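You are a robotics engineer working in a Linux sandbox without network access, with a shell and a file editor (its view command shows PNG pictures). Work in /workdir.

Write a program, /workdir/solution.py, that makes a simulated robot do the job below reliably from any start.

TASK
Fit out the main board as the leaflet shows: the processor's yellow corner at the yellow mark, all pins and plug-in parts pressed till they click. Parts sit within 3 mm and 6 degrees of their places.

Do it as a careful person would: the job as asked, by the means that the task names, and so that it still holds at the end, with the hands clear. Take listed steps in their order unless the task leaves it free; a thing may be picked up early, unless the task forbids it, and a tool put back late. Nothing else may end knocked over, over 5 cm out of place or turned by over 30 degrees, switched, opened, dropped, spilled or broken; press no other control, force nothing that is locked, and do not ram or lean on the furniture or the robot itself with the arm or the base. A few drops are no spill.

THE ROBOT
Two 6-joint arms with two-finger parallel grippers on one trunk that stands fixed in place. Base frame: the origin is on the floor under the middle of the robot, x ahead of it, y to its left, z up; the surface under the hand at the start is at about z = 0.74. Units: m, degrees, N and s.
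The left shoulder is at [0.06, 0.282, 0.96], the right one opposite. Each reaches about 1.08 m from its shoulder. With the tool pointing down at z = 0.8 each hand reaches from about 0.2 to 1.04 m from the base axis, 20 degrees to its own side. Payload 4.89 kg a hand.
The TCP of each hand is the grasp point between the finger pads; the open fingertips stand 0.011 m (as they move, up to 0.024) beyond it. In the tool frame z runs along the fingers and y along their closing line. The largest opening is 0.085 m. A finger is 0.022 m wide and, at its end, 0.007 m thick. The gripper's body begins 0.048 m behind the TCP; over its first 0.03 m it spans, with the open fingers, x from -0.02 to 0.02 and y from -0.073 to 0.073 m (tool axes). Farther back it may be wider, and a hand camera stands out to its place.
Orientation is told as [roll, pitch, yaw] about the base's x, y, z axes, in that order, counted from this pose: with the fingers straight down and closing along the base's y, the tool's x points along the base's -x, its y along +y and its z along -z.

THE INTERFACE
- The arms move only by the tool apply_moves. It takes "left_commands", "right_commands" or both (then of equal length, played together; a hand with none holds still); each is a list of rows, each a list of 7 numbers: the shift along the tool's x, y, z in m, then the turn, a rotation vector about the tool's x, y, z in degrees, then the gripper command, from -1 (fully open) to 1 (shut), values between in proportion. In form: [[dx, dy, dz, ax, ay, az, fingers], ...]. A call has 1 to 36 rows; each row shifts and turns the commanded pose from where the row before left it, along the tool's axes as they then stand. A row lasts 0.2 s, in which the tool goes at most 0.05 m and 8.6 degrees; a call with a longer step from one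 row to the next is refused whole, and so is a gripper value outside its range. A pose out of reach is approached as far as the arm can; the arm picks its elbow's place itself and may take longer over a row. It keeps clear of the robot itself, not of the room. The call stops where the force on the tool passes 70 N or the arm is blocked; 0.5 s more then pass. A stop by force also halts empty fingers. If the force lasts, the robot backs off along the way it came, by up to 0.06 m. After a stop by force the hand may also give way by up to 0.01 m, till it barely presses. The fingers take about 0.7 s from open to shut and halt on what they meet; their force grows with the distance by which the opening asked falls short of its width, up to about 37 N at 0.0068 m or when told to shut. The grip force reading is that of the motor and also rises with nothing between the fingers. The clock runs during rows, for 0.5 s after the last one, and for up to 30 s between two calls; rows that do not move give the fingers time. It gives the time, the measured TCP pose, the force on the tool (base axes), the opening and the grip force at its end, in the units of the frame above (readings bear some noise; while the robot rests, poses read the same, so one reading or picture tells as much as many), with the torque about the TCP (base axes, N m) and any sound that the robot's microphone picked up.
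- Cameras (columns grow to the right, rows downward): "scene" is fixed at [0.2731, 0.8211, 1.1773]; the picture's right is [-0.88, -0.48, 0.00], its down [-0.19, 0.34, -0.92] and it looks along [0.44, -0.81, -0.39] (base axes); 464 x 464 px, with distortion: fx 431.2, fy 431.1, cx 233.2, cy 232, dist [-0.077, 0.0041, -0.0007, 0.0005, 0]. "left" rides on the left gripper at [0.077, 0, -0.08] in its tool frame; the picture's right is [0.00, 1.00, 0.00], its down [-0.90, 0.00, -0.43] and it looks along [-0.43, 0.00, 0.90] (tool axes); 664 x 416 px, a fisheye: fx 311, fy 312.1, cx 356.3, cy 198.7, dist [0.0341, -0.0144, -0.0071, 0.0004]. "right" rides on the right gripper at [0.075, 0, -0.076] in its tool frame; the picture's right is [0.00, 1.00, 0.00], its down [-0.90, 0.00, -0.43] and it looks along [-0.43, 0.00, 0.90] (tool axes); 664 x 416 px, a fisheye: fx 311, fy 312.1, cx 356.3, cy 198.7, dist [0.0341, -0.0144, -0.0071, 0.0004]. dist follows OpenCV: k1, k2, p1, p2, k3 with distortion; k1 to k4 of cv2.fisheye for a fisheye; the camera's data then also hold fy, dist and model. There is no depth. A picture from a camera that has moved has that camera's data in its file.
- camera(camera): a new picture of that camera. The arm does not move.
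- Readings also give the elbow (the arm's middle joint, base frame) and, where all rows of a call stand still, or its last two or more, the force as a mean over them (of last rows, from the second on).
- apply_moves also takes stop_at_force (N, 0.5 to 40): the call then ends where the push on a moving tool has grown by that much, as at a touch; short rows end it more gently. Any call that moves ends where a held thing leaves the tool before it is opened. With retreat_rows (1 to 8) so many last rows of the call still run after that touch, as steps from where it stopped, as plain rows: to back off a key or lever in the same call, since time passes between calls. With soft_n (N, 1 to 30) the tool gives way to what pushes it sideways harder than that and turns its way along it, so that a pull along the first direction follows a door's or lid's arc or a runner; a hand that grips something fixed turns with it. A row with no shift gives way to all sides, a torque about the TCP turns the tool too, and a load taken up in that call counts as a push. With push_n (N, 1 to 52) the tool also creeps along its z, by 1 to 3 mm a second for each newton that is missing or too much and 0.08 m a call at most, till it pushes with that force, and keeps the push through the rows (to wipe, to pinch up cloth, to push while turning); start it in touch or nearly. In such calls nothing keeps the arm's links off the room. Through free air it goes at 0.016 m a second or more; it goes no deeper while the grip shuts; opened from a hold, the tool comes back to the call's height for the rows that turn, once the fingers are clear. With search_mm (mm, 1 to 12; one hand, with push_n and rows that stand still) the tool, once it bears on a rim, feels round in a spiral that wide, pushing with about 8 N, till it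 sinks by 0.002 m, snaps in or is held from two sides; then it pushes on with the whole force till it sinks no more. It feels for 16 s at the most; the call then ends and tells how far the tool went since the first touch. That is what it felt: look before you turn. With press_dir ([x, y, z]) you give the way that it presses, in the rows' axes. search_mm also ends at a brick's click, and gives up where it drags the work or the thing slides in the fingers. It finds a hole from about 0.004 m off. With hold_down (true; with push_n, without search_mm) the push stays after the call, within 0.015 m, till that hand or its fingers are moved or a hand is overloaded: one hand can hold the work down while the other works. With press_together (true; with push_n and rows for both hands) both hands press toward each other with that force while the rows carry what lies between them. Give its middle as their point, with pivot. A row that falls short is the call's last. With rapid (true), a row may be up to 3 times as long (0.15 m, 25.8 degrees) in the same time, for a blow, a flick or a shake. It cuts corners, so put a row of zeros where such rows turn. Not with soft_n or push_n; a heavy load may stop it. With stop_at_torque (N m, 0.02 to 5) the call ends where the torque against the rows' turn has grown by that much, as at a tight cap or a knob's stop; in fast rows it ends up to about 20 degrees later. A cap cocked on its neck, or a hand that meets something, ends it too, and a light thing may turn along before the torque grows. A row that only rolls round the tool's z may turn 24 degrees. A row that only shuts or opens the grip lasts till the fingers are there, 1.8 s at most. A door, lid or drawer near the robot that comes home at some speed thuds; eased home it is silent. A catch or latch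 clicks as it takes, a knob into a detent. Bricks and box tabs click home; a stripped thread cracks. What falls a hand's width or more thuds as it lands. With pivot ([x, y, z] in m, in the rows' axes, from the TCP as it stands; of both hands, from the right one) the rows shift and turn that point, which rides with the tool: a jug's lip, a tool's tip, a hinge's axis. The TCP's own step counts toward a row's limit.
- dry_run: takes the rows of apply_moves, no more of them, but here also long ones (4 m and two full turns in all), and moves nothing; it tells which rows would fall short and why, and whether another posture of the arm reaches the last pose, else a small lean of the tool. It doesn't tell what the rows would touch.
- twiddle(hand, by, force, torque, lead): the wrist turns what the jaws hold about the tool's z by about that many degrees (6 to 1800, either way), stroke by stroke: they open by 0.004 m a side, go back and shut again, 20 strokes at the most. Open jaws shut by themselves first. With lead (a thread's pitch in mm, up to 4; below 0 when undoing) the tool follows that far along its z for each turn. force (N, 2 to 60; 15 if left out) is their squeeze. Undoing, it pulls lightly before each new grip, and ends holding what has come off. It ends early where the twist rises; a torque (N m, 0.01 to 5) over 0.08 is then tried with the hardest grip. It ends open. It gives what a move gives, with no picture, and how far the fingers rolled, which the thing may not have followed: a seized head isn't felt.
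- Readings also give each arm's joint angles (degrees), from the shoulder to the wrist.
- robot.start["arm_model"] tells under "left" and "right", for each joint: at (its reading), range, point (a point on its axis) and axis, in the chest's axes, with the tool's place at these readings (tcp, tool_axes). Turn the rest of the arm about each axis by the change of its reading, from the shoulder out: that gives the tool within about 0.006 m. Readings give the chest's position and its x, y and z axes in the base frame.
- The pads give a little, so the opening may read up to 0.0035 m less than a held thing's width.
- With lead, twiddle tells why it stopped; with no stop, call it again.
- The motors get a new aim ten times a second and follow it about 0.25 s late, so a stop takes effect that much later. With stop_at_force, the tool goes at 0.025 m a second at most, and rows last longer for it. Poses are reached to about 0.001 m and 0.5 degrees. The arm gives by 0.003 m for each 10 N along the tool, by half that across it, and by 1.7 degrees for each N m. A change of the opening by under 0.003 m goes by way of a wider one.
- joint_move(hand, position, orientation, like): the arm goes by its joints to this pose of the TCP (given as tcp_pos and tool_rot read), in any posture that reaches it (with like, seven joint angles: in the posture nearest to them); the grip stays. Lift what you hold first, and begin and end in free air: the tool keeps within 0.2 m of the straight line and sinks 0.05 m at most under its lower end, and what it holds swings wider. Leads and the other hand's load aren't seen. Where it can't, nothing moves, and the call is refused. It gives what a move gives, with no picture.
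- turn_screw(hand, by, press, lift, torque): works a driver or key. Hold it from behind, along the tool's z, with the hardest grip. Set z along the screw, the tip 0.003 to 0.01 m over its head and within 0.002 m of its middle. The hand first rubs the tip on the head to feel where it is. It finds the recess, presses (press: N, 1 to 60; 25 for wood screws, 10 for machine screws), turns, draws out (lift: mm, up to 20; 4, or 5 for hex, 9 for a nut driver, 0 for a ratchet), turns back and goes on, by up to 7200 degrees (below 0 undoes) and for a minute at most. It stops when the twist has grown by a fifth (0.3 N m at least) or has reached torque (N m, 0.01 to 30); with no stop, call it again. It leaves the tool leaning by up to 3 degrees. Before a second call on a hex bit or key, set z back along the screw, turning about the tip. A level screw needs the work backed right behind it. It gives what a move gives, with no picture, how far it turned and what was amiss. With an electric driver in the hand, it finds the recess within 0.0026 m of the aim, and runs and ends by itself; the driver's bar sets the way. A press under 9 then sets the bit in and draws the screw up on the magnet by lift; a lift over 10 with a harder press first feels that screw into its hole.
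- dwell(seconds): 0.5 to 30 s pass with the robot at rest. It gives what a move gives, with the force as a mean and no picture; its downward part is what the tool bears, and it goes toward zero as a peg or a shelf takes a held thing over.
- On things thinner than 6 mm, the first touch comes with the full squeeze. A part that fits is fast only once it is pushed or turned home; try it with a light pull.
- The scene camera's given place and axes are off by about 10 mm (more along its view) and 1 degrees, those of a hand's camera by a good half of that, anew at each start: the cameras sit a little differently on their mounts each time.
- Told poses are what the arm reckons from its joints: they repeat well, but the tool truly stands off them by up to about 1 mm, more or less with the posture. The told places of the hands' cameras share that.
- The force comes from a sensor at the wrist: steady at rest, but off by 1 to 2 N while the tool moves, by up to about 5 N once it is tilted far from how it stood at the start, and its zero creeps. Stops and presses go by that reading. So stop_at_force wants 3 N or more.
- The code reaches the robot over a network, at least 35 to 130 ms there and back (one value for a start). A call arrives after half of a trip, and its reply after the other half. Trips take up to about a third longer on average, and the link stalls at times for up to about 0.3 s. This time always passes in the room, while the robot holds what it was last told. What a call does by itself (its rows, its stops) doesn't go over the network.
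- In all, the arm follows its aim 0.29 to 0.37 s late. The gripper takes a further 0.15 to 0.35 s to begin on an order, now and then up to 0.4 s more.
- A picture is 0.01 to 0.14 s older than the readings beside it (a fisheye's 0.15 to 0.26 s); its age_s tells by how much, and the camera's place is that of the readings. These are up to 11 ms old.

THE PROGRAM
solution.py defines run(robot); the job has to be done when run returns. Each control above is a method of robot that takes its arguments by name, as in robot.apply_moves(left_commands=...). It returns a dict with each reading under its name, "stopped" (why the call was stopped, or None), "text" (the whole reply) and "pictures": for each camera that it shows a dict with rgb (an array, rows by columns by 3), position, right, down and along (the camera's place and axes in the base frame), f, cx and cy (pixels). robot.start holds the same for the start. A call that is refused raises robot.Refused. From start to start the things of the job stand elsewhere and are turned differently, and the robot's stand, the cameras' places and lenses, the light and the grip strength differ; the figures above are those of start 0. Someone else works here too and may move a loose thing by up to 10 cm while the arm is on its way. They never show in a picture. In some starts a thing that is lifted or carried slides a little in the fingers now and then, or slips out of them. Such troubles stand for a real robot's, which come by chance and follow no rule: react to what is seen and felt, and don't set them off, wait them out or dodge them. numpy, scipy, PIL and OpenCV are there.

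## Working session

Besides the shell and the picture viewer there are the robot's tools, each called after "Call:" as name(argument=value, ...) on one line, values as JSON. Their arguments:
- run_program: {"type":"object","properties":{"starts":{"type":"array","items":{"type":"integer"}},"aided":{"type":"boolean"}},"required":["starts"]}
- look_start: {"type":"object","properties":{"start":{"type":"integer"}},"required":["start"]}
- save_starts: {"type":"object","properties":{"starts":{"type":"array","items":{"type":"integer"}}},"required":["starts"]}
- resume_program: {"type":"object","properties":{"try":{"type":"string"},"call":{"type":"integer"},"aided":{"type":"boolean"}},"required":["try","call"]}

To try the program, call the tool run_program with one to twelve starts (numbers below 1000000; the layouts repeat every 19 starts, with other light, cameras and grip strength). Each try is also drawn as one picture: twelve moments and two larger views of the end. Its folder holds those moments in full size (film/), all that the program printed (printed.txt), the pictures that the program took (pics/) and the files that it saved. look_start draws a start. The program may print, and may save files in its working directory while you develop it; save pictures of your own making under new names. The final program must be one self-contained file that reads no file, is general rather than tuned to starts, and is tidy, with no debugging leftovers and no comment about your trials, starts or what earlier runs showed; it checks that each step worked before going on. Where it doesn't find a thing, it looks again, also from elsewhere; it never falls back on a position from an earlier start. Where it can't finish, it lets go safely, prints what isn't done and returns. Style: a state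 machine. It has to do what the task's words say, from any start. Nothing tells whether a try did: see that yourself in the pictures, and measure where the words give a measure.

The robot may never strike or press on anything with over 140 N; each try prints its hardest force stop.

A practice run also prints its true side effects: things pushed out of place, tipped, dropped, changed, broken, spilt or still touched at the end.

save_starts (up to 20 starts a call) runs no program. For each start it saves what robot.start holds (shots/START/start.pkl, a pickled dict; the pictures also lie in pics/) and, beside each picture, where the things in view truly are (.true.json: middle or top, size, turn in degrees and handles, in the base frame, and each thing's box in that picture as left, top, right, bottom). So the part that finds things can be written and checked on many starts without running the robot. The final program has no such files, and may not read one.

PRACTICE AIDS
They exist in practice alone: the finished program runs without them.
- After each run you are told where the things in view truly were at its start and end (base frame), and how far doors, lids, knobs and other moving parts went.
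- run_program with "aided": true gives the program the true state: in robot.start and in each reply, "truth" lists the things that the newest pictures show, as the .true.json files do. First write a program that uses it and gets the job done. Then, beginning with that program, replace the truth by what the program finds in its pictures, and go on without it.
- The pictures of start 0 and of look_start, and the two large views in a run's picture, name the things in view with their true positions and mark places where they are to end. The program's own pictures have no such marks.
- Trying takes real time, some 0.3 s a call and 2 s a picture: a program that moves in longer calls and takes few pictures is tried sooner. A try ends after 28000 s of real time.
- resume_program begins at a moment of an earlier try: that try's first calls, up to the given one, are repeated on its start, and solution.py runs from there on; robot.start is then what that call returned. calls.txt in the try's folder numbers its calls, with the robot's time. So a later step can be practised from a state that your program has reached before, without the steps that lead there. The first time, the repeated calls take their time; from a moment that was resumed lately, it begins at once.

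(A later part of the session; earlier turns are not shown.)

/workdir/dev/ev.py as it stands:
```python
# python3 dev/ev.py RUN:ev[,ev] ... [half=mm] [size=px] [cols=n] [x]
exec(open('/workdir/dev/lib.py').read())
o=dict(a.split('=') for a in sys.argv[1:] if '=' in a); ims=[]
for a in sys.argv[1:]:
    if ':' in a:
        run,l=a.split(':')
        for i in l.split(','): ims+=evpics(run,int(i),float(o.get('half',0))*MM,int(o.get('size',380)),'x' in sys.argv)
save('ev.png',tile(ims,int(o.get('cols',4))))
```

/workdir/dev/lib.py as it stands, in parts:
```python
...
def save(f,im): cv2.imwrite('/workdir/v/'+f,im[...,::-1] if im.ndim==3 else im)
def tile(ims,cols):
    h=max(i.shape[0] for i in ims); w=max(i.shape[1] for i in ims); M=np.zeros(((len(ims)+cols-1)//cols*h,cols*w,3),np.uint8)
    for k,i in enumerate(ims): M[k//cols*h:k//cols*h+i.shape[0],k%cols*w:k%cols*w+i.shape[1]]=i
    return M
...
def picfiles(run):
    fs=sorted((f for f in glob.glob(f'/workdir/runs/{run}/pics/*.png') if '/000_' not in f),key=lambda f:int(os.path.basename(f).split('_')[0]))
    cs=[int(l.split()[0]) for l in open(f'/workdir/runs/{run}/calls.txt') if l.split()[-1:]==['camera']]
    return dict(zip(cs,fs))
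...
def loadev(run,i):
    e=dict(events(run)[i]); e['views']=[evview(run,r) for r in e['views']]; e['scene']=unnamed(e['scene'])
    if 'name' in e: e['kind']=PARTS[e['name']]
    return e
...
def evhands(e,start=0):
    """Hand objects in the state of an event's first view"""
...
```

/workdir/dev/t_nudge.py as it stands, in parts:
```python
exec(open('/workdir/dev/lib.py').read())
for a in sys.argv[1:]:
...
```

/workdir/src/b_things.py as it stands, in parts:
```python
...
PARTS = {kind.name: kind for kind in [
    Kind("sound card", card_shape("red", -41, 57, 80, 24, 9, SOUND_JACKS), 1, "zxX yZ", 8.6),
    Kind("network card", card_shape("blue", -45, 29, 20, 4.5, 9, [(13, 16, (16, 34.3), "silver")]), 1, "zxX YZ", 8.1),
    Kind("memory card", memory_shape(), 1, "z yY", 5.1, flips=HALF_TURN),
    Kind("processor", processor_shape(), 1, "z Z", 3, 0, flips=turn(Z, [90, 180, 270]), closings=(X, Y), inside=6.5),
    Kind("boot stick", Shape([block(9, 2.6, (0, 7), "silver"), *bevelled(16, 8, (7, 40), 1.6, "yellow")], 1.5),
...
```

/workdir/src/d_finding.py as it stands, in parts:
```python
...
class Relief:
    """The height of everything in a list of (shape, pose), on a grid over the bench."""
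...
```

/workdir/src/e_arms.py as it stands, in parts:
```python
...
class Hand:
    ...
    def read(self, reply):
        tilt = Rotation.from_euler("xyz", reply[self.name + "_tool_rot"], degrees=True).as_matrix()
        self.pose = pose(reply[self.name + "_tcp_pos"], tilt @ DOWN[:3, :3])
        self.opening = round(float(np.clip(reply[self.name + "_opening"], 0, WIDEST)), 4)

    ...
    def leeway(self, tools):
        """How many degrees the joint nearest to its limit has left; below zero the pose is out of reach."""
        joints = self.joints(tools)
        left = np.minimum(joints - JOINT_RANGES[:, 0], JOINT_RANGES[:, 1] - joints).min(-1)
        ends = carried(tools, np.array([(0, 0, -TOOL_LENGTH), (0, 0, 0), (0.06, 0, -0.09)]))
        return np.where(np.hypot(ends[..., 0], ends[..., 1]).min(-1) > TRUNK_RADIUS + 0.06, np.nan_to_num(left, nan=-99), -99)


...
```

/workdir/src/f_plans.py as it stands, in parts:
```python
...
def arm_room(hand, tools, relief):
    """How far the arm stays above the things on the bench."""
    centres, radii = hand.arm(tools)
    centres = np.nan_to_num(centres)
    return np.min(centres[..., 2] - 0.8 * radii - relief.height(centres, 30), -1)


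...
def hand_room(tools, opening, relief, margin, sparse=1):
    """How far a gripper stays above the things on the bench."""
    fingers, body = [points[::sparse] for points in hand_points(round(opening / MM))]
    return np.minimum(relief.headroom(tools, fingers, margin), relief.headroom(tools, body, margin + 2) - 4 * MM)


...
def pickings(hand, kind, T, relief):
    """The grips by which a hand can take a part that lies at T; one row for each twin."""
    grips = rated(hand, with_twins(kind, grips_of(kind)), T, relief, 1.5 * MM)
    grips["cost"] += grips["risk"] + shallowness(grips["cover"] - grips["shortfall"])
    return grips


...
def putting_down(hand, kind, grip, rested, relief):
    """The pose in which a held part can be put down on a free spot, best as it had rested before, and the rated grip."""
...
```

Call:
run_program(starts=[38,39,40,41,42,43,44,45], aided=true)

```text
start 38: the program ran to its end; ended at 1866 s after 857 calls; force stops 0; side effects: none; picture: runs/017_start38/film.png
truly, at the start (base frame, m): main board middle [0.656, 0.044, 0.759], turned -173.0 degrees; processor middle [0.781, -0.128, 0.759], turned -3.0 degrees; finned cooler middle [0.81, -0.219, 0.762], turned 4.0 degrees; push pin middle [0.724, -0.131, 0.751], turned -105.0 degrees; push pin middle [0.715, -0.104, 0.751], turned -102.0 degrees; push pin middle [0.729, -0.237, 0.751], turned -39.0 degrees; push pin middle [0.676, -0.289, 0.746], turned -177.0 degrees; memory card middle [0.617, -0.171, 0.761], turned -93.0 degrees; memory card middle [0.652, -0.173, 0.761], turned -93.0 degrees; sound card middle [0.943, 0.311, 0.741], turned 175.0 degrees; network card middle [0.758, 0.363, 0.745], turned -150.0 degrees; square heat sink middle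 [0.878, 0.048, 0.75], turned 154.0 degrees; narrow heat sink middle [0.562, 0.355, 0.751], turned -62.0 degrees; disk module middle [0.678, 0.318, 0.766], turned -90.0 degrees; security module middle [0.678, 0.268, 0.76], turned -90.0 degrees; boot stick middle [0.678, 0.218, 0.766], turned -90.0 degrees
truly, at the end (base frame, m): main board middle [0.656, 0.044, 0.759], turned -173.0 degrees; finned cooler middle [0.623, 0.019, 0.786], turned -173.0 degrees; push pin middle [0.581, 0.052, 0.783], turned -97.0 degrees; push pin middle [0.665, -0.013, 0.783], turned 157.0 degrees; push pin middle [0.59, -0.023, 0.783], turned -75.0 degrees; push pin middle [0.655, 0.061, 0.782], turned -73.0 degrees; memory card middle [0.611, 0.113, 0.777], turned -173.0 degrees; memory card middle [0.614, 0.089, 0.777], turned -173.0 degrees; sound card middle [0.755, 0.01, 0.793], turned -173.0 degrees; network card middle [0.719, -0.007, 0.793], turned -173.0 degrees; square heat sink middle [0.709, 0.067, 0.771], turned -173.0 degrees; narrow heat sink middle [0.559, 0.009, 0.772], turned -173.0 degrees; disk module middle [0.742, 0.134, 0.781], turned -173.0 degrees; security module middle [0.704, 0.129, 0.775], turned -173.0 degrees; boot stick middle [0.747, 0.102, 0.781], turned -173.0 degrees; start button block middle [0.709, 0.103, 0.773], turned 8.0 degrees
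push pin: the push pin slipped out of the fingers
push pin: there is no room to take the push pin
push pin: the fingers met something on their way to the push pin
push pin: the push pin slipped out of the fingers
push pin: the push pin slipped out of the fingers
narrow heat sink: the narrow heat sink slipped out of the fingers
square heat sink: the square heat sink slipped out of the fingers
coin cell: the coin cell slipped out of the fingers
disk module: the disk module slipped out of the fingers
The board is fitted out.

start 39: the program ran to its end; ended at 1688 s after 755 calls; force stops 0; side effects: none; picture: runs/017_start39/film.png
truly, at the start (base frame, m): main board middle [0.579, 0.036, 0.759], turned -92.0 degrees; processor middle [0.703, -0.131, 0.759], turned 0.0 degrees; finned cooler middle [0.683, -0.271, 0.761], turned 0.0 degrees; push pin middle [0.618, -0.126, 0.766], turned 90.0 degrees; push pin middle [0.504, -0.155, 0.747], turned -71.0 degrees; push pin middle [0.654, -0.161, 0.751], turned -138.0 degrees; push pin middle [0.604, -0.224, 0.751], turned -53.0 degrees; memory card middle [0.54, -0.182, 0.761], turned -90.0 degrees; memory card middle [0.575, -0.182, 0.761], turned -90.0 degrees; sound card middle [0.771, 0.336, 0.742], turned -56.0 degrees; network card middle [0.713, 0.204, 0.75], turned 148.0 degrees; square heat sink middle [0.759, 0.013, 0.75], turned -30.0 degrees; narrow heat sink middle [0.625, 0.349, 0.755], turned 152.0 degrees; disk module middle [0.586, 0.316, 0.766], turned -89.0 degrees; security module middle [0.587, 0.266, 0.76], turned -89.0 degrees; boot stick middle [0.587, 0.216, 0.766], turned -89.0 degrees
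truly, at the end (base frame, m): main board middle [0.579, 0.036, 0.759], turned -92.0 degrees; finned cooler middle [0.598, -0.001, 0.786], turned -2.0 degrees; push pin middle [0.562, 0.038, 0.783], turned -55.0 degrees; push pin middle [0.559, -0.037, 0.783], turned 87.0 degrees; push pin middle [0.634, -0.039, 0.783], turned 70.0 degrees; push pin middle [0.637, 0.036, 0.783], turned -177.0 degrees; memory card middle [0.504, 0.003, 0.777], turned -92.0 degrees; memory card middle [0.528, 0.002, 0.777], turned -92.0 degrees; sound card middle [0.628, 0.129, 0.793], turned -92.0 degrees; network card middle [0.638, 0.09, 0.793], turned -92.0 degrees; square heat sink middle [0.564, 0.093, 0.771], turned -2.0 degrees; narrow heat sink middle [0.598, -0.065, 0.772], turned 88.0 degrees; disk module middle [0.503, 0.135, 0.781], turned -92.0 degrees; security module middle [0.502, 0.097, 0.775], turned -92.0 degrees; boot stick middle [0.535, 0.136, 0.781], turned -92.0 degrees; start button block middle [0.529, 0.098, 0.773], turned 88.0 degrees
cooler: the cooler slipped out of the fingers
push pin: the push pin slipped out of the fingers
narrow heat sink: the narrow heat sink slipped out of the fingers
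narrow heat sink: the fingers met something on their way to the narrow heat sink
narrow heat sink: the fingers met something on their way to the narrow heat sink
square heat sink: the square heat sink slipped out of the fingers
switch: the switch slipped out of the fingers
buzzer: the buzzer slipped out of the fingers
security module: the security module slipped out of the fingers
network card: the network card slipped out of the fingers
The board is fitted out.

start 40: the program ran to its end; ended at 1916 s after 825 calls; force stops 0; side effects: none; picture: runs/017_start40/film.png
truly, at the start (base frame, m): main board middle [0.696, 0.147, 0.759], turned -91.0 degrees; processor middle [0.752, -0.041, 0.759], turned 12.0 degrees; finned cooler middle [0.809, -0.148, 0.762], turned 18.0 degrees; push pin middle [0.646, -0.038, 0.749], turned 176.0 degrees; push pin middle [0.694, -0.067, 0.751], turned 102.0 degrees; push pin middle [0.714, -0.137, 0.751], turned -87.0 degrees; push pin middle [0.708, -0.094, 0.751], turned -25.0 degrees; memory card middle [0.605, -0.126, 0.761], turned -78.0 degrees; memory card middle [0.639, -0.119, 0.761], turned -78.0 degrees; sound card middle [0.812, 0.38, 0.745], turned -137.0 degrees; network card middle [0.45, 0.359, 0.742], turned 74.0 degrees; square heat sink middle [0.705, 0.37, 0.755], turned -159.0 degrees; narrow heat sink middle [0.516, 0.26, 0.751], turned 103.0 degrees; disk module middle [0.628, 0.418, 0.766], turned -90.0 degrees; security module middle [0.628, 0.368, 0.76], turned -90.0 degrees; boot stick middle [0.628, 0.318, 0.766], turned -90.0 degrees
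truly, at the end (base frame, m): main board middle [0.696, 0.147, 0.759], turned -91.0 degrees; finned cooler middle [0.715, 0.11, 0.786], turned -1.0 degrees; push pin middle [0.678, 0.148, 0.783], turned -162.0 degrees; push pin middle [0.754, 0.148, 0.783], turned -66.0 degrees; push pin middle [0.753, 0.072, 0.783], turned -47.0 degrees; push pin middle [0.678, 0.073, 0.783], turned 137.0 degrees; memory card middle [0.645, 0.111, 0.777], turned -91.0 degrees; memory card middle [0.621, 0.111, 0.777], turned -91.0 degrees; sound card middle [0.742, 0.24, 0.793], turned -91.0 degrees; network card middle [0.754, 0.202, 0.793], turned -91.0 degrees; square heat sink middle [0.679, 0.203, 0.771], turned -91.0 degrees; narrow heat sink middle [0.717, 0.045, 0.772], turned 89.0 degrees; disk module middle [0.618, 0.244, 0.781], turned -91.0 degrees; security module middle [0.617, 0.206, 0.775], turned -91.0 degrees; boot stick middle [0.65, 0.245, 0.781], turned -91.0 degrees; start button block middle [0.644, 0.207, 0.773], turned 90.0 degrees
processor: the processor slipped out of the fingers
cooler: the cooler slipped out of the fingers
push pin: the push pin slipped out of the fingers
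push pin: the push pin slipped out of the fingers
push pin: the push pin slipped out of the fingers
push pin: the fingers met something on their way to the push pin
narrow heat sink: the narrow heat sink slipped out of the fingers
buzzer: the buzzer slipped out of the fingers
sound card: the sound card slipped out of the fingers
sound card: the sound card slipped out of the fingers
network card: the network card slipped out of the fingers
The board is fitted out.

start 41: the program ran to its end; ended at 2008 s after 948 calls; force stops 0; side effects: none; picture: runs/017_start41/film.png
truly, at the start (base frame, m): main board middle [0.618, 0.146, 0.759], turned -90.0 degrees; processor middle [0.677, -0.041, 0.759], turned -2.0 degrees; finned cooler middle [0.768, -0.144, 0.76], turned -108.0 degrees; push pin middle [0.598, -0.062, 0.751], turned 53.0 degrees; push pin middle [0.486, -0.045, 0.751], turned 132.0 degrees; push pin middle [0.579, -0.092, 0.751], turned -83.0 degrees; push pin middle [0.585, -0.203, 0.746], turned 111.0 degrees; memory card middle [0.513, -0.088, 0.761], turned -92.0 degrees; memory card middle [0.548, -0.089, 0.761], turned -92.0 degrees; sound card middle [0.702, 0.442, 0.749], turned 53.0 degrees; network card middle [0.802, 0.298, 0.742], turned -82.0 degrees; square heat sink middle [0.362, 0.467, 0.75], turned -27.0 degrees; narrow heat sink middle [0.691, 0.348, 0.756], turned -97.0 degrees; disk module middle [0.527, 0.441, 0.766], turned -87.0 degrees; security module middle [0.529, 0.391, 0.76], turned -87.0 degrees; boot stick middle [0.531, 0.341, 0.766], turned -87.0 degrees
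truly, at the end (base frame, m): main board middle [0.616, 0.147, 0.759], turned -89.0 degrees; finned cooler middle [0.637, 0.111, 0.786], turned 91.0 degrees; push pin middle [0.6, 0.073, 0.783], turned -138.0 degrees; push pin middle [0.599, 0.148, 0.783], turned 18.0 degrees; push pin middle [0.675, 0.074, 0.783], turned -48.0 degrees; push pin middle [0.674, 0.149, 0.783], turned -63.0 degrees; memory card middle [0.543, 0.109, 0.777], turned -89.0 degrees; memory card middle [0.567, 0.11, 0.777], turned -89.0 degrees; sound card middle [0.661, 0.241, 0.793], turned -89.0 degrees; network card middle [0.673, 0.203, 0.793], turned -89.0 degrees; square heat sink middle [0.598, 0.202, 0.771], turned 91.0 degrees; narrow heat sink middle [0.64, 0.046, 0.772], turned 91.0 degrees; disk module middle [0.536, 0.241, 0.781], turned -91.0 degrees; security module middle [0.536, 0.203, 0.775], turned -90.0 degrees; boot stick middle [0.568, 0.244, 0.781], turned -89.0 degrees; start button block middle [0.563, 0.206, 0.773], turned 91.0 degrees
cooler: the cooler slipped out of the fingers
push pin: the fingers did not close on the push pin as planned
push pin: the push pin slipped out of the fingers
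square heat sink: the square heat sink slipped out of the fingers
switch: the switch slipped out of the fingers
buzzer: the buzzer slipped out of the fingers
disk module: the disk module slipped out of the fingers
disk module: the disk module did not go in
security module: the right hand fell short: None
memory card: the memory card slipped out of the fingers
memory card: the memory card is not to be seen
memory card: the memory card is not to be seen
memory card: the memory card is not to be seen
network card: the network card slipped out of the fingers
The board is fitted out.

start 42: the program ran to its end; ended at 208 s after 101 calls; force stops 0; side effects: wj processor is still touched; picture: runs/017_start42/film.png
truly, at the start (base frame, m): main board middle [0.576, 0.093, 0.759], turned -90.0 degrees; processor middle [0.647, -0.086, 0.759], turned 0.0 degrees; finned cooler middle [0.71, -0.199, 0.761], turned 107.0 degrees; push pin middle [0.421, -0.021, 0.746], turned -88.0 degrees; push pin middle [0.583, -0.155, 0.751], turned -180.0 degrees; push pin middle [0.627, -0.132, 0.751], turned -4.0 degrees; push pin middle [0.608, -0.256, 0.746], turned 67.0 degrees; memory card middle [0.485, -0.138, 0.761], turned -90.0 degrees; memory card middle [0.52, -0.138, 0.761], turned -90.0 degrees; sound card middle [0.385, 0.076, 0.741], turned 84.0 degrees; network card middle [0.463, 0.352, 0.75], turned 40.0 degrees; square heat sink middle [0.733, 0.375, 0.75], turned 112.0 degrees; narrow heat sink middle [0.73, 0.2, 0.751], turned 23.0 degrees; disk module middle [0.528, 0.368, 0.766], turned -90.0 degrees; security module middle [0.528, 0.318, 0.76], turned -90.0 degrees; boot stick middle [0.528, 0.268, 0.766], turned -90.0 degrees
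truly, at the end (base frame, m): main board middle [0.576, 0.093, 0.759], turned -90.0 degrees; processor middle [0.643, -0.042, 0.762], turned -90.0 degrees; finned cooler middle [0.71, -0.199, 0.761], turned 107.0 degrees; push pin middle [0.421, -0.021, 0.746], turned -88.0 degrees; push pin middle [0.585, -0.155, 0.751], turned -180.0 degrees; push pin middle [0.629, -0.132, 0.751], turned -4.0 degrees; push pin middle [0.608, -0.256, 0.746], turned 67.0 degrees; memory card middle [0.485, -0.138, 0.761], turned -90.0 degrees; memory card middle [0.52, -0.138, 0.761], turned -90.0 degrees; sound card middle [0.385, 0.076, 0.741], turned 84.0 degrees; network card middle [0.463, 0.352, 0.75], turned 40.0 degrees; square heat sink middle [0.733, 0.375, 0.75], turned 112.0 degrees; narrow heat sink middle [0.73, 0.2, 0.751], turned 23.0 degrees; disk module middle [0.528, 0.368, 0.766], turned -90.0 degrees; security module middle [0.528, 0.318, 0.76], turned -90.0 degrees; boot stick middle [0.528, 0.268, 0.766], turned -90.0 degrees
processor: the processor slipped out of the fingers
processor: the processor slipped out of the fingers
processor: the processor cannot be put down as it is held
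processor: the processor cannot be put down as it is held
processor: the processor cannot be put down as it is held
processor: the processor cannot be put down as it is held
processor: the processor cannot be put down as it is held
processor: the processor cannot be put down as it is held
processor: the processor cannot be put down as it is held
processor: the processor cannot be put down as it is held
processor: the processor cannot be put down as it is held
processor: the processor cannot be put down as it is held
processor: the processor cannot be put down as it is held
processor: the processor cannot be put down as it is held
processor: the processor cannot be put down as it is held
processor: the processor cannot be put down as it is held
processor: the processor cannot be put down as it is held
processor: the processor cannot be put down as it is held
processor: the processor cannot be put down as it is held
processor: the processor cannot be put down as it is held
processor: the processor cannot be put down as it is held
Not done: processor, cooler, push pin, push pin, push pin, push pin, narrow heat sink, square heat sink, switch, buzzer, coin cell, disk module, boot stick, security module, memory card, memory card, sound card, network card

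start 43: the program ran to its end; ended at 1631 s after 736 calls; force stops 0; side effects: none; picture: runs/017_start43/film.png
truly, at the start (base frame, m): main board middle [0.67, 0.09, 0.759], turned -90.0 degrees; processor middle [0.753, -0.081, 0.759], turned 0.0 degrees; finned cooler middle [0.753, -0.163, 0.762], turned -90.0 degrees; push pin middle [0.431, 0.02, 0.746], turned -60.0 degrees; push pin middle [0.683, -0.135, 0.751], turned 115.0 degrees; push pin middle [0.533, -0.163, 0.746], turned 40.0 degrees; push pin middle [0.504, -0.17, 0.746], turned -1.0 degrees; memory card middle [0.591, -0.134, 0.761], turned -90.0 degrees; memory card middle [0.626, -0.134, 0.761], turned -90.0 degrees; sound card middle [0.779, 0.394, 0.746], turned 15.0 degrees; network card middle [0.496, 0.287, 0.742], turned -42.0 degrees; square heat sink middle [0.833, 0.021, 0.75], turned -163.0 degrees; narrow heat sink middle [0.829, 0.154, 0.751], turned -61.0 degrees; disk module middle [0.666, 0.377, 0.766], turned -88.0 degrees; security module middle [0.668, 0.327, 0.76], turned -88.0 degrees; boot stick middle [0.67, 0.277, 0.766], turned -88.0 degrees
truly, at the end (base frame, m): main board middle [0.67, 0.09, 0.759], turned -90.0 degrees; finned cooler middle [0.69, 0.054, 0.786], turned -180.0 degrees; push pin middle [0.728, 0.016, 0.783], turned -87.0 degrees; push pin middle [0.653, 0.091, 0.783], turned 29.0 degrees; push pin middle [0.727, 0.091, 0.783], turned 131.0 degrees; push pin middle [0.653, 0.016, 0.783], turned -93.0 degrees; memory card middle [0.596, 0.054, 0.777], turned -90.0 degrees; memory card middle [0.62, 0.054, 0.777], turned -90.0 degrees; sound card middle [0.715, 0.184, 0.793], turned -90.0 degrees; network card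 middle [0.727, 0.146, 0.793], turned -90.0 degrees; square heat sink middle [0.653, 0.146, 0.771], turned 90.0 degrees; narrow heat sink middle [0.692, -0.011, 0.772], turned -90.0 degrees; disk module middle [0.591, 0.186, 0.781], turned -90.0 degrees; security module middle [0.591, 0.148, 0.775], turned -90.0 degrees; boot stick middle [0.623, 0.188, 0.781], turned -90.0 degrees; start button block middle [0.618, 0.15, 0.773], turned -90.0 degrees
cooler: the cooler slipped out of the fingers
push pin: the push pin slipped out of the fingers
narrow heat sink: the narrow heat sink slipped out of the fingers
buzzer: the buzzer slipped out of the fingers
disk module: the disk module slipped out of the fingers
security module: the security module slipped out of the fingers
network card: the network card slipped out of the fingers
The board is fitted out.

start 44: the program ran to its end; ended at 2041 s after 1004 calls; force stops 0; side effects: none; picture: runs/017_start44/film.png
truly, at the start (base frame, m): main board middle [0.62, 0.04, 0.759], turned -90.0 degrees; processor middle [0.664, -0.132, 0.759], turned -1.0 degrees; finned cooler middle [0.687, -0.262, 0.762], turned 92.0 degrees; push pin middle [0.465, -0.112, 0.746], turned 156.0 degrees; push pin middle [0.565, -0.127, 0.751], turned -11.0 degrees; push pin middle [0.582, -0.22, 0.751], turned -83.0 degrees; push pin middle [0.617, -0.253, 0.751], turned 151.0 degrees; memory card middle [0.501, -0.18, 0.761], turned -91.0 degrees; memory card middle [0.536, -0.181, 0.761], turned -91.0 degrees; sound card middle [0.793, 0.234, 0.744], turned -147.0 degrees; network card middle [0.439, 0.012, 0.742], turned -118.0 degrees; square heat sink middle [0.81, 0.315, 0.75], turned 71.0 degrees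; narrow heat sink middle [0.378, 0.213, 0.751], turned 83.0 degrees; disk module middle [0.578, 0.318, 0.766], turned -90.0 degrees; security module middle [0.578, 0.268, 0.76], turned -90.0 degrees; boot stick middle [0.578, 0.218, 0.766], turned -90.0 degrees
truly, at the end (base frame, m): main board middle [0.621, 0.04, 0.759], turned -90.0 degrees; finned cooler middle [0.641, 0.004, 0.786], turned 1.0 degrees; push pin middle [0.678, 0.042, 0.783], turned -115.0 degrees; push pin middle [0.679, -0.033, 0.783], turned -43.0 degrees; push pin middle [0.604, -0.034, 0.783], turned 173.0 degrees; push pin middle [0.603, 0.041, 0.783], turned -83.0 degrees; memory card middle [0.571, 0.003, 0.777], turned -90.0 degrees; memory card middle [0.547, 0.003, 0.777], turned -90.0 degrees; sound card middle [0.665, 0.134, 0.793], turned -90.0 degrees; network card middle [0.678, 0.096, 0.793], turned -89.0 degrees; square heat sink middle [0.603, 0.096, 0.771], turned 90.0 degrees; narrow heat sink middle [0.643, -0.061, 0.772], turned 91.0 degrees; disk module middle [0.541, 0.135, 0.781], turned -90.0 degrees; security module middle [0.541, 0.097, 0.775], turned -89.0 degrees; boot stick middle [0.573, 0.137, 0.781], turned -89.0 degrees; start button block middle [0.568, 0.099, 0.773], turned -90.0 degrees
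processor: the processor slipped out of the fingers
push pin: the push pin slipped out of the fingers
push pin: there is no room to take the push pin
push pin: the push pin slipped out of the fingers
narrow heat sink: the narrow heat sink slipped out of the fingers
buzzer: the buzzer slipped out of the fingers
buzzer: the fingers did not close on the buzzer as planned
memory card: the memory card slipped out of the fingers
memory card: the memory card is not to be seen
memory card: the memory card is not to be seen
memory card: the memory card is not to be seen
memory card: the memory card is not to be seen
sound card: the sound card slipped out of the fingers
network card: the network card slipped out of the fingers
The board is fitted out.

start 45: the program ran to its end; ended at 1932 s after 912 calls; force stops 0; side effects: none; picture: runs/017_start45/film.png
truly, at the start (base frame, m): main board middle [0.567, 0.091, 0.759], turned -89.0 degrees; processor middle [0.616, -0.085, 0.759], turned 12.0 degrees; finned cooler middle [0.669, -0.188, 0.762], turned -155.0 degrees; push pin middle [0.536, -0.045, 0.746], turned -88.0 degrees; push pin middle [0.57, -0.109, 0.751], turned -69.0 degrees; push pin middle [0.565, -0.147, 0.751], turned -6.0 degrees; push pin middle [0.447, -0.223, 0.749], turned -62.0 degrees; memory card middle [0.468, -0.169, 0.761], turned -78.0 degrees; memory card middle [0.502, -0.162, 0.761], turned -78.0 degrees; sound card middle [0.643, 0.378, 0.75], turned 102.0 degrees; network card middle [0.721, 0.146, 0.742], turned 121.0 degrees; square heat sink middle [0.371, 0.01, 0.75], turned 4.0 degrees; narrow heat sink middle [0.741, 0.274, 0.751], turned 11.0 degrees; disk module middle [0.509, 0.372, 0.766],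 turned -83.0 degrees; security module middle [0.516, 0.323, 0.76], turned -83.0 degrees; boot stick middle [0.522, 0.273, 0.766], turned -83.0 degrees
truly, at the end (base frame, m): main board middle [0.567, 0.092, 0.759], turned -89.0 degrees; finned cooler middle [0.587, 0.056, 0.786], turned 91.0 degrees; push pin middle [0.624, 0.094, 0.783], turned -30.0 degrees; push pin middle [0.549, 0.093, 0.783], turned 161.0 degrees; push pin middle [0.55, 0.018, 0.783], turned -10.0 degrees; push pin middle [0.625, 0.019, 0.783], turned -21.0 degrees; memory card middle [0.517, 0.055, 0.777], turned -89.0 degrees; memory card middle [0.493, 0.055, 0.777], turned -89.0 degrees; sound card middle [0.611, 0.186, 0.793], turned -89.0 degrees; network card middle [0.623, 0.149, 0.793], turned -89.0 degrees; square heat sink middle [0.549, 0.147, 0.771], turned -179.0 degrees; narrow heat sink middle [0.59, -0.009, 0.772], turned -89.0 degrees; disk module middle [0.486, 0.187, 0.781], turned -90.0 degrees; security module middle [0.487, 0.149, 0.775], turned -90.0 degrees; boot stick middle [0.518, 0.189, 0.781], turned -89.0 degrees; start button block middle [0.514, 0.151, 0.773], turned -91.0 degrees
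processor: the processor slipped out of the fingers
processor: the fingers did not close on the processor as planned
processor: the fingers did not close on the processor as planned
processor: the fingers did not close on the processor as planned
cooler: the cooler slipped out of the fingers
push pin: the push pin slipped out of the fingers
push pin: the push pin slipped out of the fingers
square heat sink: the square heat sink slipped out of the fingers
switch: the switch slipped out of the fingers
buzzer: the buzzer slipped out of the fingers
disk module: the disk module slipped out of the fingers
disk module: the disk module did not go in
disk module: the disk module did not go in
disk module: the right hand fell short: None
disk module: the disk module cannot be put down as it is held
disk module: the right hand fell short: None
disk module: the disk module did not go in
disk module: the disk module did not go in
disk module: the disk module cannot be put down as it is held
security module: the security module slipped out of the fingers
network card: the network card slipped out of the fingers
The board is fitted out.
```

```bash
cd /workdir; python3 dev/drops.py '017_*'; sed -n '/DROP/,$p' runs/017_start42/log.txt | cut -c1-170 | sed 's/F (.*) op/op/' | head -44
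```

```text
017_start38 t1866 snaps 16   *push pin[210-517 r3 n4 sv1 sd0], *push pin, *push pin[725-1015 r1 n1 sv1 sd0], *narrow he, *square he, *coin cell, *disk modu
017_start39 t1688 snaps 15   *cooler, *push pin, *narrow he[608-888 r3 n0 sv1 sd0], *square he, *switch, *buzzer, *security , *network c
017_start40 t1916 snaps 16   *processor, *cooler, *push pin, *push pin, *push pin, push pin[774-917 r1 n0 sv0 sd1], *narrow he, *buzzer, sound car[1587-1741 r2 n0 sv0 sd0], *network c
017_start41 t2008 snaps 17   *cooler, push pin[339-477 r1 n0 sv0 sd1], push pin[477-589 r1 n0 sv0 sd0], *square he, *switch, *buzzer, *disk modu[1074-1220 r2 n0 sv0 sd0], security [1262-1312 r1 n0 sv0 sd0], *memory ca[1358-1641 r4 n0 sv4 sd0], network c[1730-1853 r1 n0 sv0 sd0]
017_start42 t208 snaps 0   *processor[83-208 r21 n0 sv0 sd19]
017_start43 t1630 snaps 16   *cooler, *push pin[444-644 r1 n0 sv1 sd0], *narrow he, *buzzer, *disk modu, *security , *network c
017_start44 t2041 snaps 16   *processor, *push pin[342-540 r2 n4 sv0 sd0], *push pin, *narrow he[778-1041 r1 n0 sv2 sd0], *buzzer[1157-1334 r2 n0 sv0 sd1], *memory ca[1546-1774 r5 n0 sv4 sd0 SKIPPED], *sound car, *network c
017_start45 t1932 snaps 16   *processor[81-350 r4 n0 sv1 sd0], *cooler, *push pin, *push pin, *square he, *switch, *buzzer[1072-1264 r1 n1 sv0 sd1], *disk modu[1308-1532 r9 n0 sv0 sd2], *security , *network c
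  133.8 #63 DROP processor at (626.6 -14.7 806.6)
  135.6 #64      r 3 {} moved (0.0 0.0 0.0)  op 49.2/49.2  
  138.8 #66      r 3 {} moved (-0.1 0.0 -0.1)  op 0.0/0.0  
  140.3 #67   RECOVER the processor slipped out of the fingers 
  140.3 #67   SEARCH  
  144.7 #71    seek (626.5 -14.8 755.0) ('(648.7 -43.4 747.0)', 'ev2 score 0.58/257 truth(-0.7 0.4 -0.0) tilt 15/14')
  144.7 #71   LOOK  
  144.7 #71    plan right 20.1 [w37 tip(4,0,-2) v3.5 t3 g6.5 s0.2 c7.2]
  150.6 #73   APPROACH  
  152.7 #74      r 3 {} moved (0.0 0.0 0.1)  op 51.2/50.5  
  156.5 #76    sight True  (-0.3 0.2 -0.1)(-1.5 1.6 0.5) ev3 score 0.53/275 truth(-0.4 0.2 0.1) tilt 14/14
  156.5 #76    plan right 19.8 [w37 tip(4,0,-2) v3.5 t2 g4.0 s0.0 c6.9]
  156.5 #76   PICK  
  159.9 #77      r 3 {} moved (0.0 0.0 0.1)  op 46.0/45.5  
  163.9 #79      r 8 {'stop_at_force': 5} moved (-1.3 -1.1 -31.2)  op 46.0/45.5  
  165.4 #80      r 4 {'stop_at_force': 4} moved (2.6 0.5 -2.3)  op 46.4/45.5  
  166.5 #81      r 2 {} moved (-0.1 0.0 0.1)  op 46.0/45.5  
  168.4 #82      r 3 {} moved (-0.1 0.1 1.2)  op 37.6/0.0  
  170.4 #83   CARRY  
  170.4 #83   ALIGN  w37 tip(4,-0,-3) v3.5 t15 g4.0 s5.4 c15.1
  172.5 #84      r 8 {} moved (-52.0 102.3 39.7)  op 0.0/0.0 stopped in row 8 (right hand): the held thing left the tool 
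  174.0 #85   RECOVER the processor slipped out of the fingers 
  174.0 #85   SEARCH  
  185.1 #90    seek (597.2 55.0 755.0) ('(641.0 -42.8 748.2)', 'ev4 score 0.51/199 truth(1.0 0.8 -1.2) tilt 8/14')
  185.1 #90   LOOK  
  185.1 #90    plan left 20.1 [w37 tip(4,0,-2) v3.5 t7 g4.0 s0.0 c7.9]
  189.9 #92   APPROACH  
  192.0 #93      l 3 {} moved (0.0 0.0 0.0)  op 45.2/45.5  
  196.6 #95    sight True  (0.5 0.1 -1.4)(6.3 -1.0 0.6) ev5 score 0.51/320 truth(0.5 0.8 0.2) tilt 14/14
  196.6 #95    plan left 19.6 [w37 tip(4,0,-2) v3.5 t1 g4.0 s0.0 c7.4]
  196.6 #95   PICK  
  201.7 #97      l 8 {'stop_at_force': 5} moved (-0.3 -1.3 -31.5)  op 45.2/45.5  
  203.2 #98      l 4 {'stop_at_force': 4} moved (0.0 0.8 -2.8)  op 45.2/45.5  
  206.0 #100      l 3 {} moved (0.2 0.0 0.2)  op 37.6/0.0  
  207.9 #101   CARRY  
  207.9 #101   SET_DOWN  
  207.9 #101   RECOVER the processor cannot be put down as it is held 
  207.9 #101   CARRY  
  207.9 #101   SET_DOWN  
  207.9 #101   RECOVER the processor cannot be put down as it is held 
  207.9 #101   SET_DOWN  
  207.9 #101   RECOVER the processor cannot be put down as it is held 
  207.9 #101   CARRY  
  207.9 #101   SET_DOWN  
```

```bash
cd /workdir && cat > dev/t_down.py <<'E'
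exec(open('/workdir/dev/lib.py').read())
e=loadev('017_start42',5); k=PARTS[e['name']]; h,o=evhands(e); rel=Relief(e['scene'])
g=pickings(h,k,e['pose'],rel).ravel(); g=g[g['cost'].argmin()]; print(h.name,g['cost'])
_r=rated
def rated(hand,grips,T,relief,a=0):
    t=grips['tool'].reshape(-1,4,4); print('spot',t[0,:3,3],'leeway',hand.leeway(t).max(),'arm',arm_room(hand,t,relief).max(),'room',hand_room(t,0.04,relief,0).max()); return _r(hand,grips,T,relief,a)
try: print(putting_down(h,k,g,e['pose'],rel)[0])
except Setback as x: print(x)
E
python3 dev/t_down.py; grep -h SHORT runs/017_*/log.txt | cut -c1-330; grep -n "heard: snap\|== CHOOSE\|heard: pop" runs/017_start39/log.txt | sed 's/.*CHOOSE  \[(\(.[a-z ]*\).*/\1/; s/.*heard: \([a-z]*\).*/\1/' | tr '\n' ' '
```

```text
left 7.283153504889554
spot [ 0.82 -0.19  0.76] leeway 5.5063707433872935 arm 0.06714633337453413 room 0.001640915870666504
the processor cannot be put down as it is held
 1297.4 #593      SHORT (-0.9 -1.5 21.5)(-0.1 0.1 -0.1) joints (58.9 52.8 105.8 209.7 126.6 -143.6) least leeway 25 clock: 1297.4 left_tcp_pos: [0.537, 0.2032, 0.8232] left_tool_rot: [0.0, 0.4, -89.2] left_contact_force: [0.5, 0.1, -0.9] left_moment: [-0.02, 0.06, -0.02] left_opening: 0.0065 left_grip_force: 37.4 l
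 1466.4 #685      SHORT (0.2 0.7 29.3)(0.1 0.0 0.3) joints (57.5 49.3 114.9 221.8 116.8 -129.9) least leeway 15 clock: 1466.4 left_tcp_pos: [0.4871, 0.1873, 0.8348] left_tool_rot: [-0.7, 0.4, 90.7] left_contact_force: [-0.4, 0.9, -0.4] left_moment: [-0.12, -0.07, 0.04] left_opening: 0.0065 left_grip_force: 42.5
 1469.4 #688      SHORT (-7.9 23.3 27.1)(9.4 4.2 -15.6) joints (57.5 49.5 114.8 221.9 117.1 -130.3) least leeway 21 clock: 1469.4 left_tcp_pos: [0.4858, 0.1878, 0.8336] left_tool_rot: [-1.0, 0.9, 91.2] left_contact_force: [-0.4, 0.8, 0.0] left_moment: [-0.11, -0.08, 0.04] left_opening: 0.0065 left_grip_force: 42.1 
'processor 'cooler 'push pin snap 'push pin snap 'push pin snap 'push pin snap 'narrow heat sink 'narrow heat sink 'narrow heat sink 'square heat sink snap 'switch snap 'buzzer snap 'coin cell snap 'disk module snap 'boot stick snap 'security module snap 'memory card snap 'memory card snap 'sound card snap 'network card snap 641: 1643.2 #743 == CHOOSE  [] cpu 315 mem 487 
```

```bash
cd /workdir && for s in 41 44; do sed -n '/DROP memory/,$p' runs/017_start$s/log.txt | grep -v "{}" | cut -c1-130 | head -12; done; ls runs/017_start44/pics | tail -3
```

```text
 1382.2 #635 DROP memory card at (543.2 108.5 815.7)
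 1388.5 #639   RECOVER the memory card slipped out of the fingers 
 1388.5 #639   SEARCH  
 1393.4 #643    seek (543.2 108.2 755.0) None
 1402.2 #647    seek (543.2 108.2 755.0) None
 1402.2 #647   SURVEY  
 1447.3 #681    stock 16 views; missing ['memory card'] mounts ['(-0.3 -2.7 -2.6)(-0.0 0.2 0.3)', '(-1.5 2.7 -2.5)(-0.0 0.2 -0.0)'
 1447.3 #681   RECOVER the memory card is not to be seen 
 1447.3 #681 == CHOOSE  [('memory card', (35, -74, 0.9))] cpu 249 mem 434
 1447.3 #681   SURVEY  
 1494.0 #713    stock 16 views; missing ['memory card'] mounts ['(-0.3 -2.7 -2.6)(-0.0 0.2 0.3)', '(-1.5 2.7 -2.5)(-0.0 0.2 -0.0)'
 1494.0 #713   RECOVER the memory card is not to be seen 
 1569.7 #748 DROP memory card at (547.4 3.6 816.2)
 1575.9 #752   RECOVER the memory card slipped out of the fingers 
 1575.9 #752   SEARCH  
 1580.2 #756    seek (547.6 2.9 755.0) None
 1589.0 #760    seek (547.6 2.9 755.0) None
 1589.0 #760   SURVEY  
 1635.7 #795    stock 16 views; missing ['memory card'] mounts ['(1.8 -1.9 -1.9)(0.0 0.1 0.2)', '(-2.0 -1.8 1.3)(0.1 0.2 -0.3)']
 1635.7 #795   RECOVER the memory card is not to be seen 
 1635.7 #795 == CHOOSE  [('memory card', (35, -74, 0.9))] cpu 308 mem 408
 1635.7 #795   SURVEY  
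 1680.3 #827    stock 16 views; missing ['memory card'] mounts ['(1.8 -1.9 -1.9)(0.0 0.1 0.2)', '(-2.0 -1.8 1.3)(0.1 0.2 -0.3)']
 1680.3 #827   RECOVER the memory card is not to be seen 
997_left.png
999_right.json
999_right.png
```

```bash
cd /workdir && sed -n 165,185p dev/lib.py | cut -c1-200; cat > dev/pp.py <<'E'
exec(open('/workdir/dev/lib.py').read())
ims=[]
for a in sys.argv[1:]:
    run,cs=a.split(':'); F=picfiles(run)
    for c in cs.split(','):
        im=cv2.imread(F[int(c)])[...,::-1]; im=np.ascontiguousarray((255*(im/255)**0.75).astype(np.uint8)); cv2.putText(im,run[4:]+' #'+c,(4,14),0,0.5,(255,255,0),1); ims.append(im)
save('pp.png',tile(ims,2))
E
python3 - <<'E'
exec(open('/workdir/dev/lib.py').read())
for r,a,b in (('017_start41',639,648),('017_start44',752,761)):
    F=picfiles(r); print([k for k in F if a<k<b])
E
```

```text
def unnamed(sc): return [(shape_of(n),T) for n,T in sc]
_L={}
def runlens(run,h):
    if (run,h) not in _L:
        p=json.load(open(f'/workdir/runs/{run}/pics/000_{h}.json')); p['rgb']=np.zeros((416,664,3)); _L[run,h]=Lens(p,np.eye(4))
        fs=[f for f in picfiles(run).values() if h in f][1:9]; _L[run,h].learn_tint([View(cv2.imread(f)[...,::-1],None,None,0) for f in fs])
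    return _L[run,h]
@functools.lru_cache(None)
def picfiles(run):
    fs=sorted((f for f in glob.glob(f'/workdir/runs/{run}/pics/*.png') if '/000_' not in f),key=lambda f:int(os.path.basename(f).split('_')[0]))
    cs=[int(l.split()[0]) for l in open(f'/workdir/runs/{run}/calls.txt') if l.split()[-1:]==['camera']]
    return dict(zip(cs,fs))
def evview(run,r):
    l=runlens(run,r['hand']); l.mount=r['mount']
    v=View(cv2.imread(picfiles(run)[r['call']])[...,::-1].copy(),l,r['tool'],r['opening'],unnamed(r['others'])); v.hand=r['hand']; v.call=r['call']; return v
def events(run): return pickle.load(open(f'/workdir/runs/{run}/events.pkl','rb'))
def loadev(run,i):
    e=dict(events(run)[i]); e['views']=[evview(run,r) for r in e['views']]; e['scene']=unnamed(e['scene'])
    if 'name' in e: e['kind']=PARTS[e['name']]
    return e
def evpics(run,i,half=None,size=400,extra=False,T=None):
[641, 643, 645, 647]
[754, 756, 758, 760]
```

```bash
cd /workdir && python3 dev/pp.py 017_start41:641,643 017_start44:754,756
```

```text
(no output)
```

View /workdir/v/pp.png

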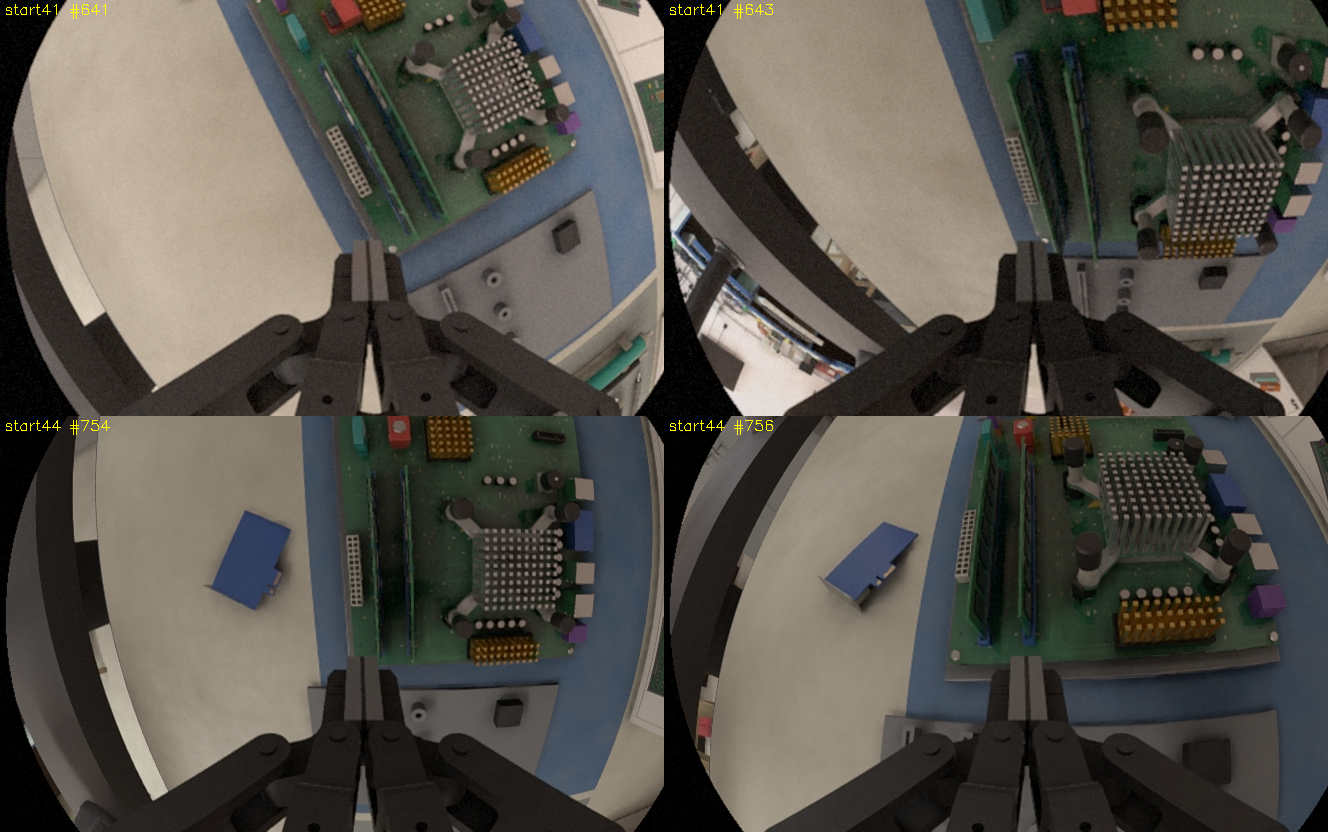

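```bash
cd /workdir && sed -n '/DROP narrow/,/square heat/p' runs/017_start39/log.txt | grep -v "{}.*op [0-9./]*  *$" | sed 's/; the commanded.*line//; s/stopped in row//' | cut -c1-175 | head -70
```

```text
  635.9 #271 DROP narrow heat sink at (636.6 312.5 834.7)
  642.2 #275   RECOVER the narrow heat sink slipped out of the fingers 
  642.2 #275   SEARCH  
  647.8 #279    seek (636.6 312.8 755.0) ('(633.2 296.9 754.7)', 'ev28 score 0.35/470 truth(-0.2 3.1 2.3) tilt 17/90')
  647.8 #279   LOOK  
  647.8 #279    plan left 7.9 [w14 tip(-0,-0,12) v5.9 t17 g6.5 s0.0 c5.9]
  654.9 #281   APPROACH  
  661.6 #284    sight True  (0.7 7.1 -1.2)(17.3 -0.5 0.0) ev29 score 0.44/487 truth(-0.9 -4.0 3.6) tilt 0/90
  661.6 #284    plan left 4.2 [w14 tip(0,0,10) v6.7 t0 g6.5 s0.0 c2.4]
  661.6 #284   APPROACH  
  667.4 #286    sight True  (0.0 -0.0 0.0)(-0.0 0.1 0.0) ev30 score 0.44/729 truth(-0.9 -4.0 3.5) tilt 0/90
  667.4 #286    plan left 4.1 [w14 tip(0,0,10) v6.7 t0 g6.5 s0.0 c2.3]
  667.4 #286   PICK  
  680.1 #288      l 8 {'stop_at_force': 5} moved (-0.2 -0.1 -22.1)  F (-0.6 0.0 0.0) op 27.2/27.0  7 (left hand): TOUCH, as far along as th 
  680.1 #288   RECOVER the fingers met something on their way to the narrow heat sink 
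  681.8 #289 == CHOOSE  [('narrow heat sink', (100, 22, 1.7))] cpu 174 mem 471
  681.8 #289   LOOK  
  681.8 #289    plan left 5.4 [w14 tip(0,6,10) v6.7 t0 g6.5 s0.0 c2.4]
  686.5 #291   APPROACH  
  690.6 #293    sight True  (-0.1 0.4 -0.2)(-0.5 0.0 -0.0) ev31 score 0.44/493 truth(-0.9 -3.4 3.7) tilt 1/90
  690.6 #293    plan left 5.3 [w14 tip(0,6,10) v6.7 t1 g6.5 s0.0 c2.4]
  690.6 #293   PICK  
  701.2 #295      l 8 {'stop_at_force': 5} moved (0.4 -1.4 -23.8)  F (0.1 0.5 -1.4) op 26.8/27.0  8 (left hand): TOUCH, as far along as th 
  701.2 #295   RECOVER the fingers met something on their way to the narrow heat sink 
  703.0 #296   SURVEY  
  748.0 #330    stock 16 views; missing [] mounts ['(-5.8 -1.7 7.8)(0.2 0.2 -0.2)', '(9.7 2.1 -7.2)(-0.1 0.3 0.2)']
  748.0 #330 == CHOOSE  [('narrow heat sink', (100, 22, 1.7))] cpu 206 mem 471
  748.0 #330   LOOK  
  748.0 #330    plan left 6.0 [w14 tip(0,-6,10) v6.7 t3 g6.5 s0.0 c3.0]
  770.6 #332   APPROACH  
  776.5 #335    sight True  (-0.1 -2.9 4.9)(94.5 -4.0 -0.2) ev33 score 0.60/221 truth(-0.8 -0.4 -0.5) tilt 91/90
  776.5 #335    plan left 9.4 [w22 tip(-5,-6,11) v7.0 t1 g6.5 s0.0 c2.3] HO [w50 tip(-0,0,6) v8.5 t0 g6.5 s0.0 c1.0]
  776.5 #335   PICK  
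  789.7 #338      l 8 {'stop_at_force': 5} moved (0.2 -0.1 -32.9)  F (-0.6 0.0 -0.3) op 35.6/35.0  
  793.4 #340   CARRY  
  793.4 #340   HAND_OVER  w50 tip(-0,0,6) v8.5 t0 g6.5 s0.0 c1.0
  804.9 #346    load True (0.2 0.2 -0.3)(1.4 -0.0 -0.5) ev34 score 0.33/281 truth(-0.2 -0.0 0.1) tilt 49/133
  809.9 #348      r 7 {'stop_at_force': 4} moved (-4.4 21.0 -19.1)  F (0.6 -1.4 -3.1) op 60.4/60.0  
  817.6 #351   CARRY  
  817.6 #351   ALIGN  w50 tip(0,-0,6) v8.5 t0 g6.5 s0.0 c1.0
  834.2 #356    anchor (-0.4 -0.5 0.0)(0.0 0.0 -0.1) ['(0.0 0.0 0.4)(0.0 -0.0 -0.0)', '(-0.4 -1.3 0.4)(0.0 0.1 -0.1)'] elev [54, 51] dist [147, 194]
  834.2 #356    load True (0.2 -0.2 -0.0)(0.9 0.3 -0.2) ev35 score 0.24/237 truth(0.2 1.0 -0.3) tilt 1/177
  834.2 #356   SEAT  
  839.8 #358      r 7 {'stop_at_force': 4} moved (0.3 -0.9 -7.2) at (0.3 -0.2 0.0)(0.3 -0.0 0.1) F (-0.2 1.0 1.5) op 50.0/0.0  
  841.9 #359      r 7 {'push_n': 13, 'soft_n': 2} moved (0.3 0.4 -0.8) at (0.6 0.1 -0.8)(0.2 0.1 -0.0) F (-1.4 -0.2 13.5) op 50.0/0.0  
  843.8 #360      r 6 {'push_n': 22, 'soft_n': 4} moved (-0.1 0.0 -1.7) at (0.4 0.3 -2.5)(0.5 0.2 0.2) F (-3.9 0.6 20.7) op 50.0/0.0  
  843.8 #360   RELEASE  
  848.5 #362   VERIFY  
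  848.5 #364    anchor (-0.1 -0.1 0.0)(0.0 0.0 -0.0) ['(0.0 -0.0 0.4)(0.1 -0.1 0.0)', '(-0.4 -1.3 0.3)(0.1 0.0 -0.1)'] elev [56, 52] dist [160, 199]
  848.5 #364    fitted narrow heat sink beside 0.6 height -1.0 tilt 1.3 (0.1 -0.4 -1.2)(-1.3 -0.1 0.4) ev36 score 0.25/233 truth(0.1 1.3 0.9) tilt 1/180
  848.5 #364   PRESS  
  859.6 #368      r 8 {'stop_at_force': 4} moved (0.2 -1.0 -11.9)  F (-0.5 -0.6 1.2) op 0.0/0.0  6 (right hand): TOUCH, as far along as t 
  862.0 #369      r 8 {'push_n': 27.0} moved (0.2 0.4 -0.5)  F (-7.0 -3.8 27.4) op 0.0/0.0  
  863.9 #370   VERIFY  
  869.5 #373    anchor (-0.0 0.3 0.0)(0.0 0.0 0.0) ['(-0.0 0.0 0.4)(0.1 -0.1 0.0)', '(-1.0 -0.9 -0.6)(0.1 0.2 -0.0)'] elev [59, 34] dist [170, 199]
  869.5 #373    fitted narrow heat sink beside 0.6 height -0.7 tilt 0.9 (0.2 0.3 -1.1)(0.4 -0.7 0.7) ev37 score 0.30/401 truth(0.2 0.7 0.8) tilt 1/180
  869.5 #373   PRESS  
  878.6 #376      r 8 {'stop_at_force': 4} moved (0.1 -0.7 -11.7)  F (-0.5 -0.1 1.0) op 0.0/0.0  6 (right hand): TOUCH, as far along as t 
  880.9 #377      r 8 {'push_n': 34.0} moved (0.4 0.1 -0.6)  F (-5.7 -3.5 33.9) op 0.0/0.0  
  882.9 #378   VERIFY  
  887.9 #381    anchor (0.0 -0.1 0.0)(0.0 0.0 0.0) ['(0.0 -0.0 0.4)(0.0 -0.1 0.0)', '(-0.8 -1.1 -0.4)(-0.0 -0.0 0.0)'] elev [59, 51] dist [167, 196]
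  887.9 #381    fitted narrow heat sink beside 0.5 height -0.5 tilt 1.4 (-0.1 0.4 -1.0)(1.0 -1.0 0.2) ev38 score 0.27/331 truth(0.4 0.8 0.7) tilt 1/180
  887.9 #381 == CHOOSE  [('square heat sink', (-57, -17, 1.7))] cpu 223 mem 471
```

```bash
cd /workdir && python3 dev/ev.py 017_start39:29,33,35,38 half=36 size=300 cols=4
```

```text
(no output)
```

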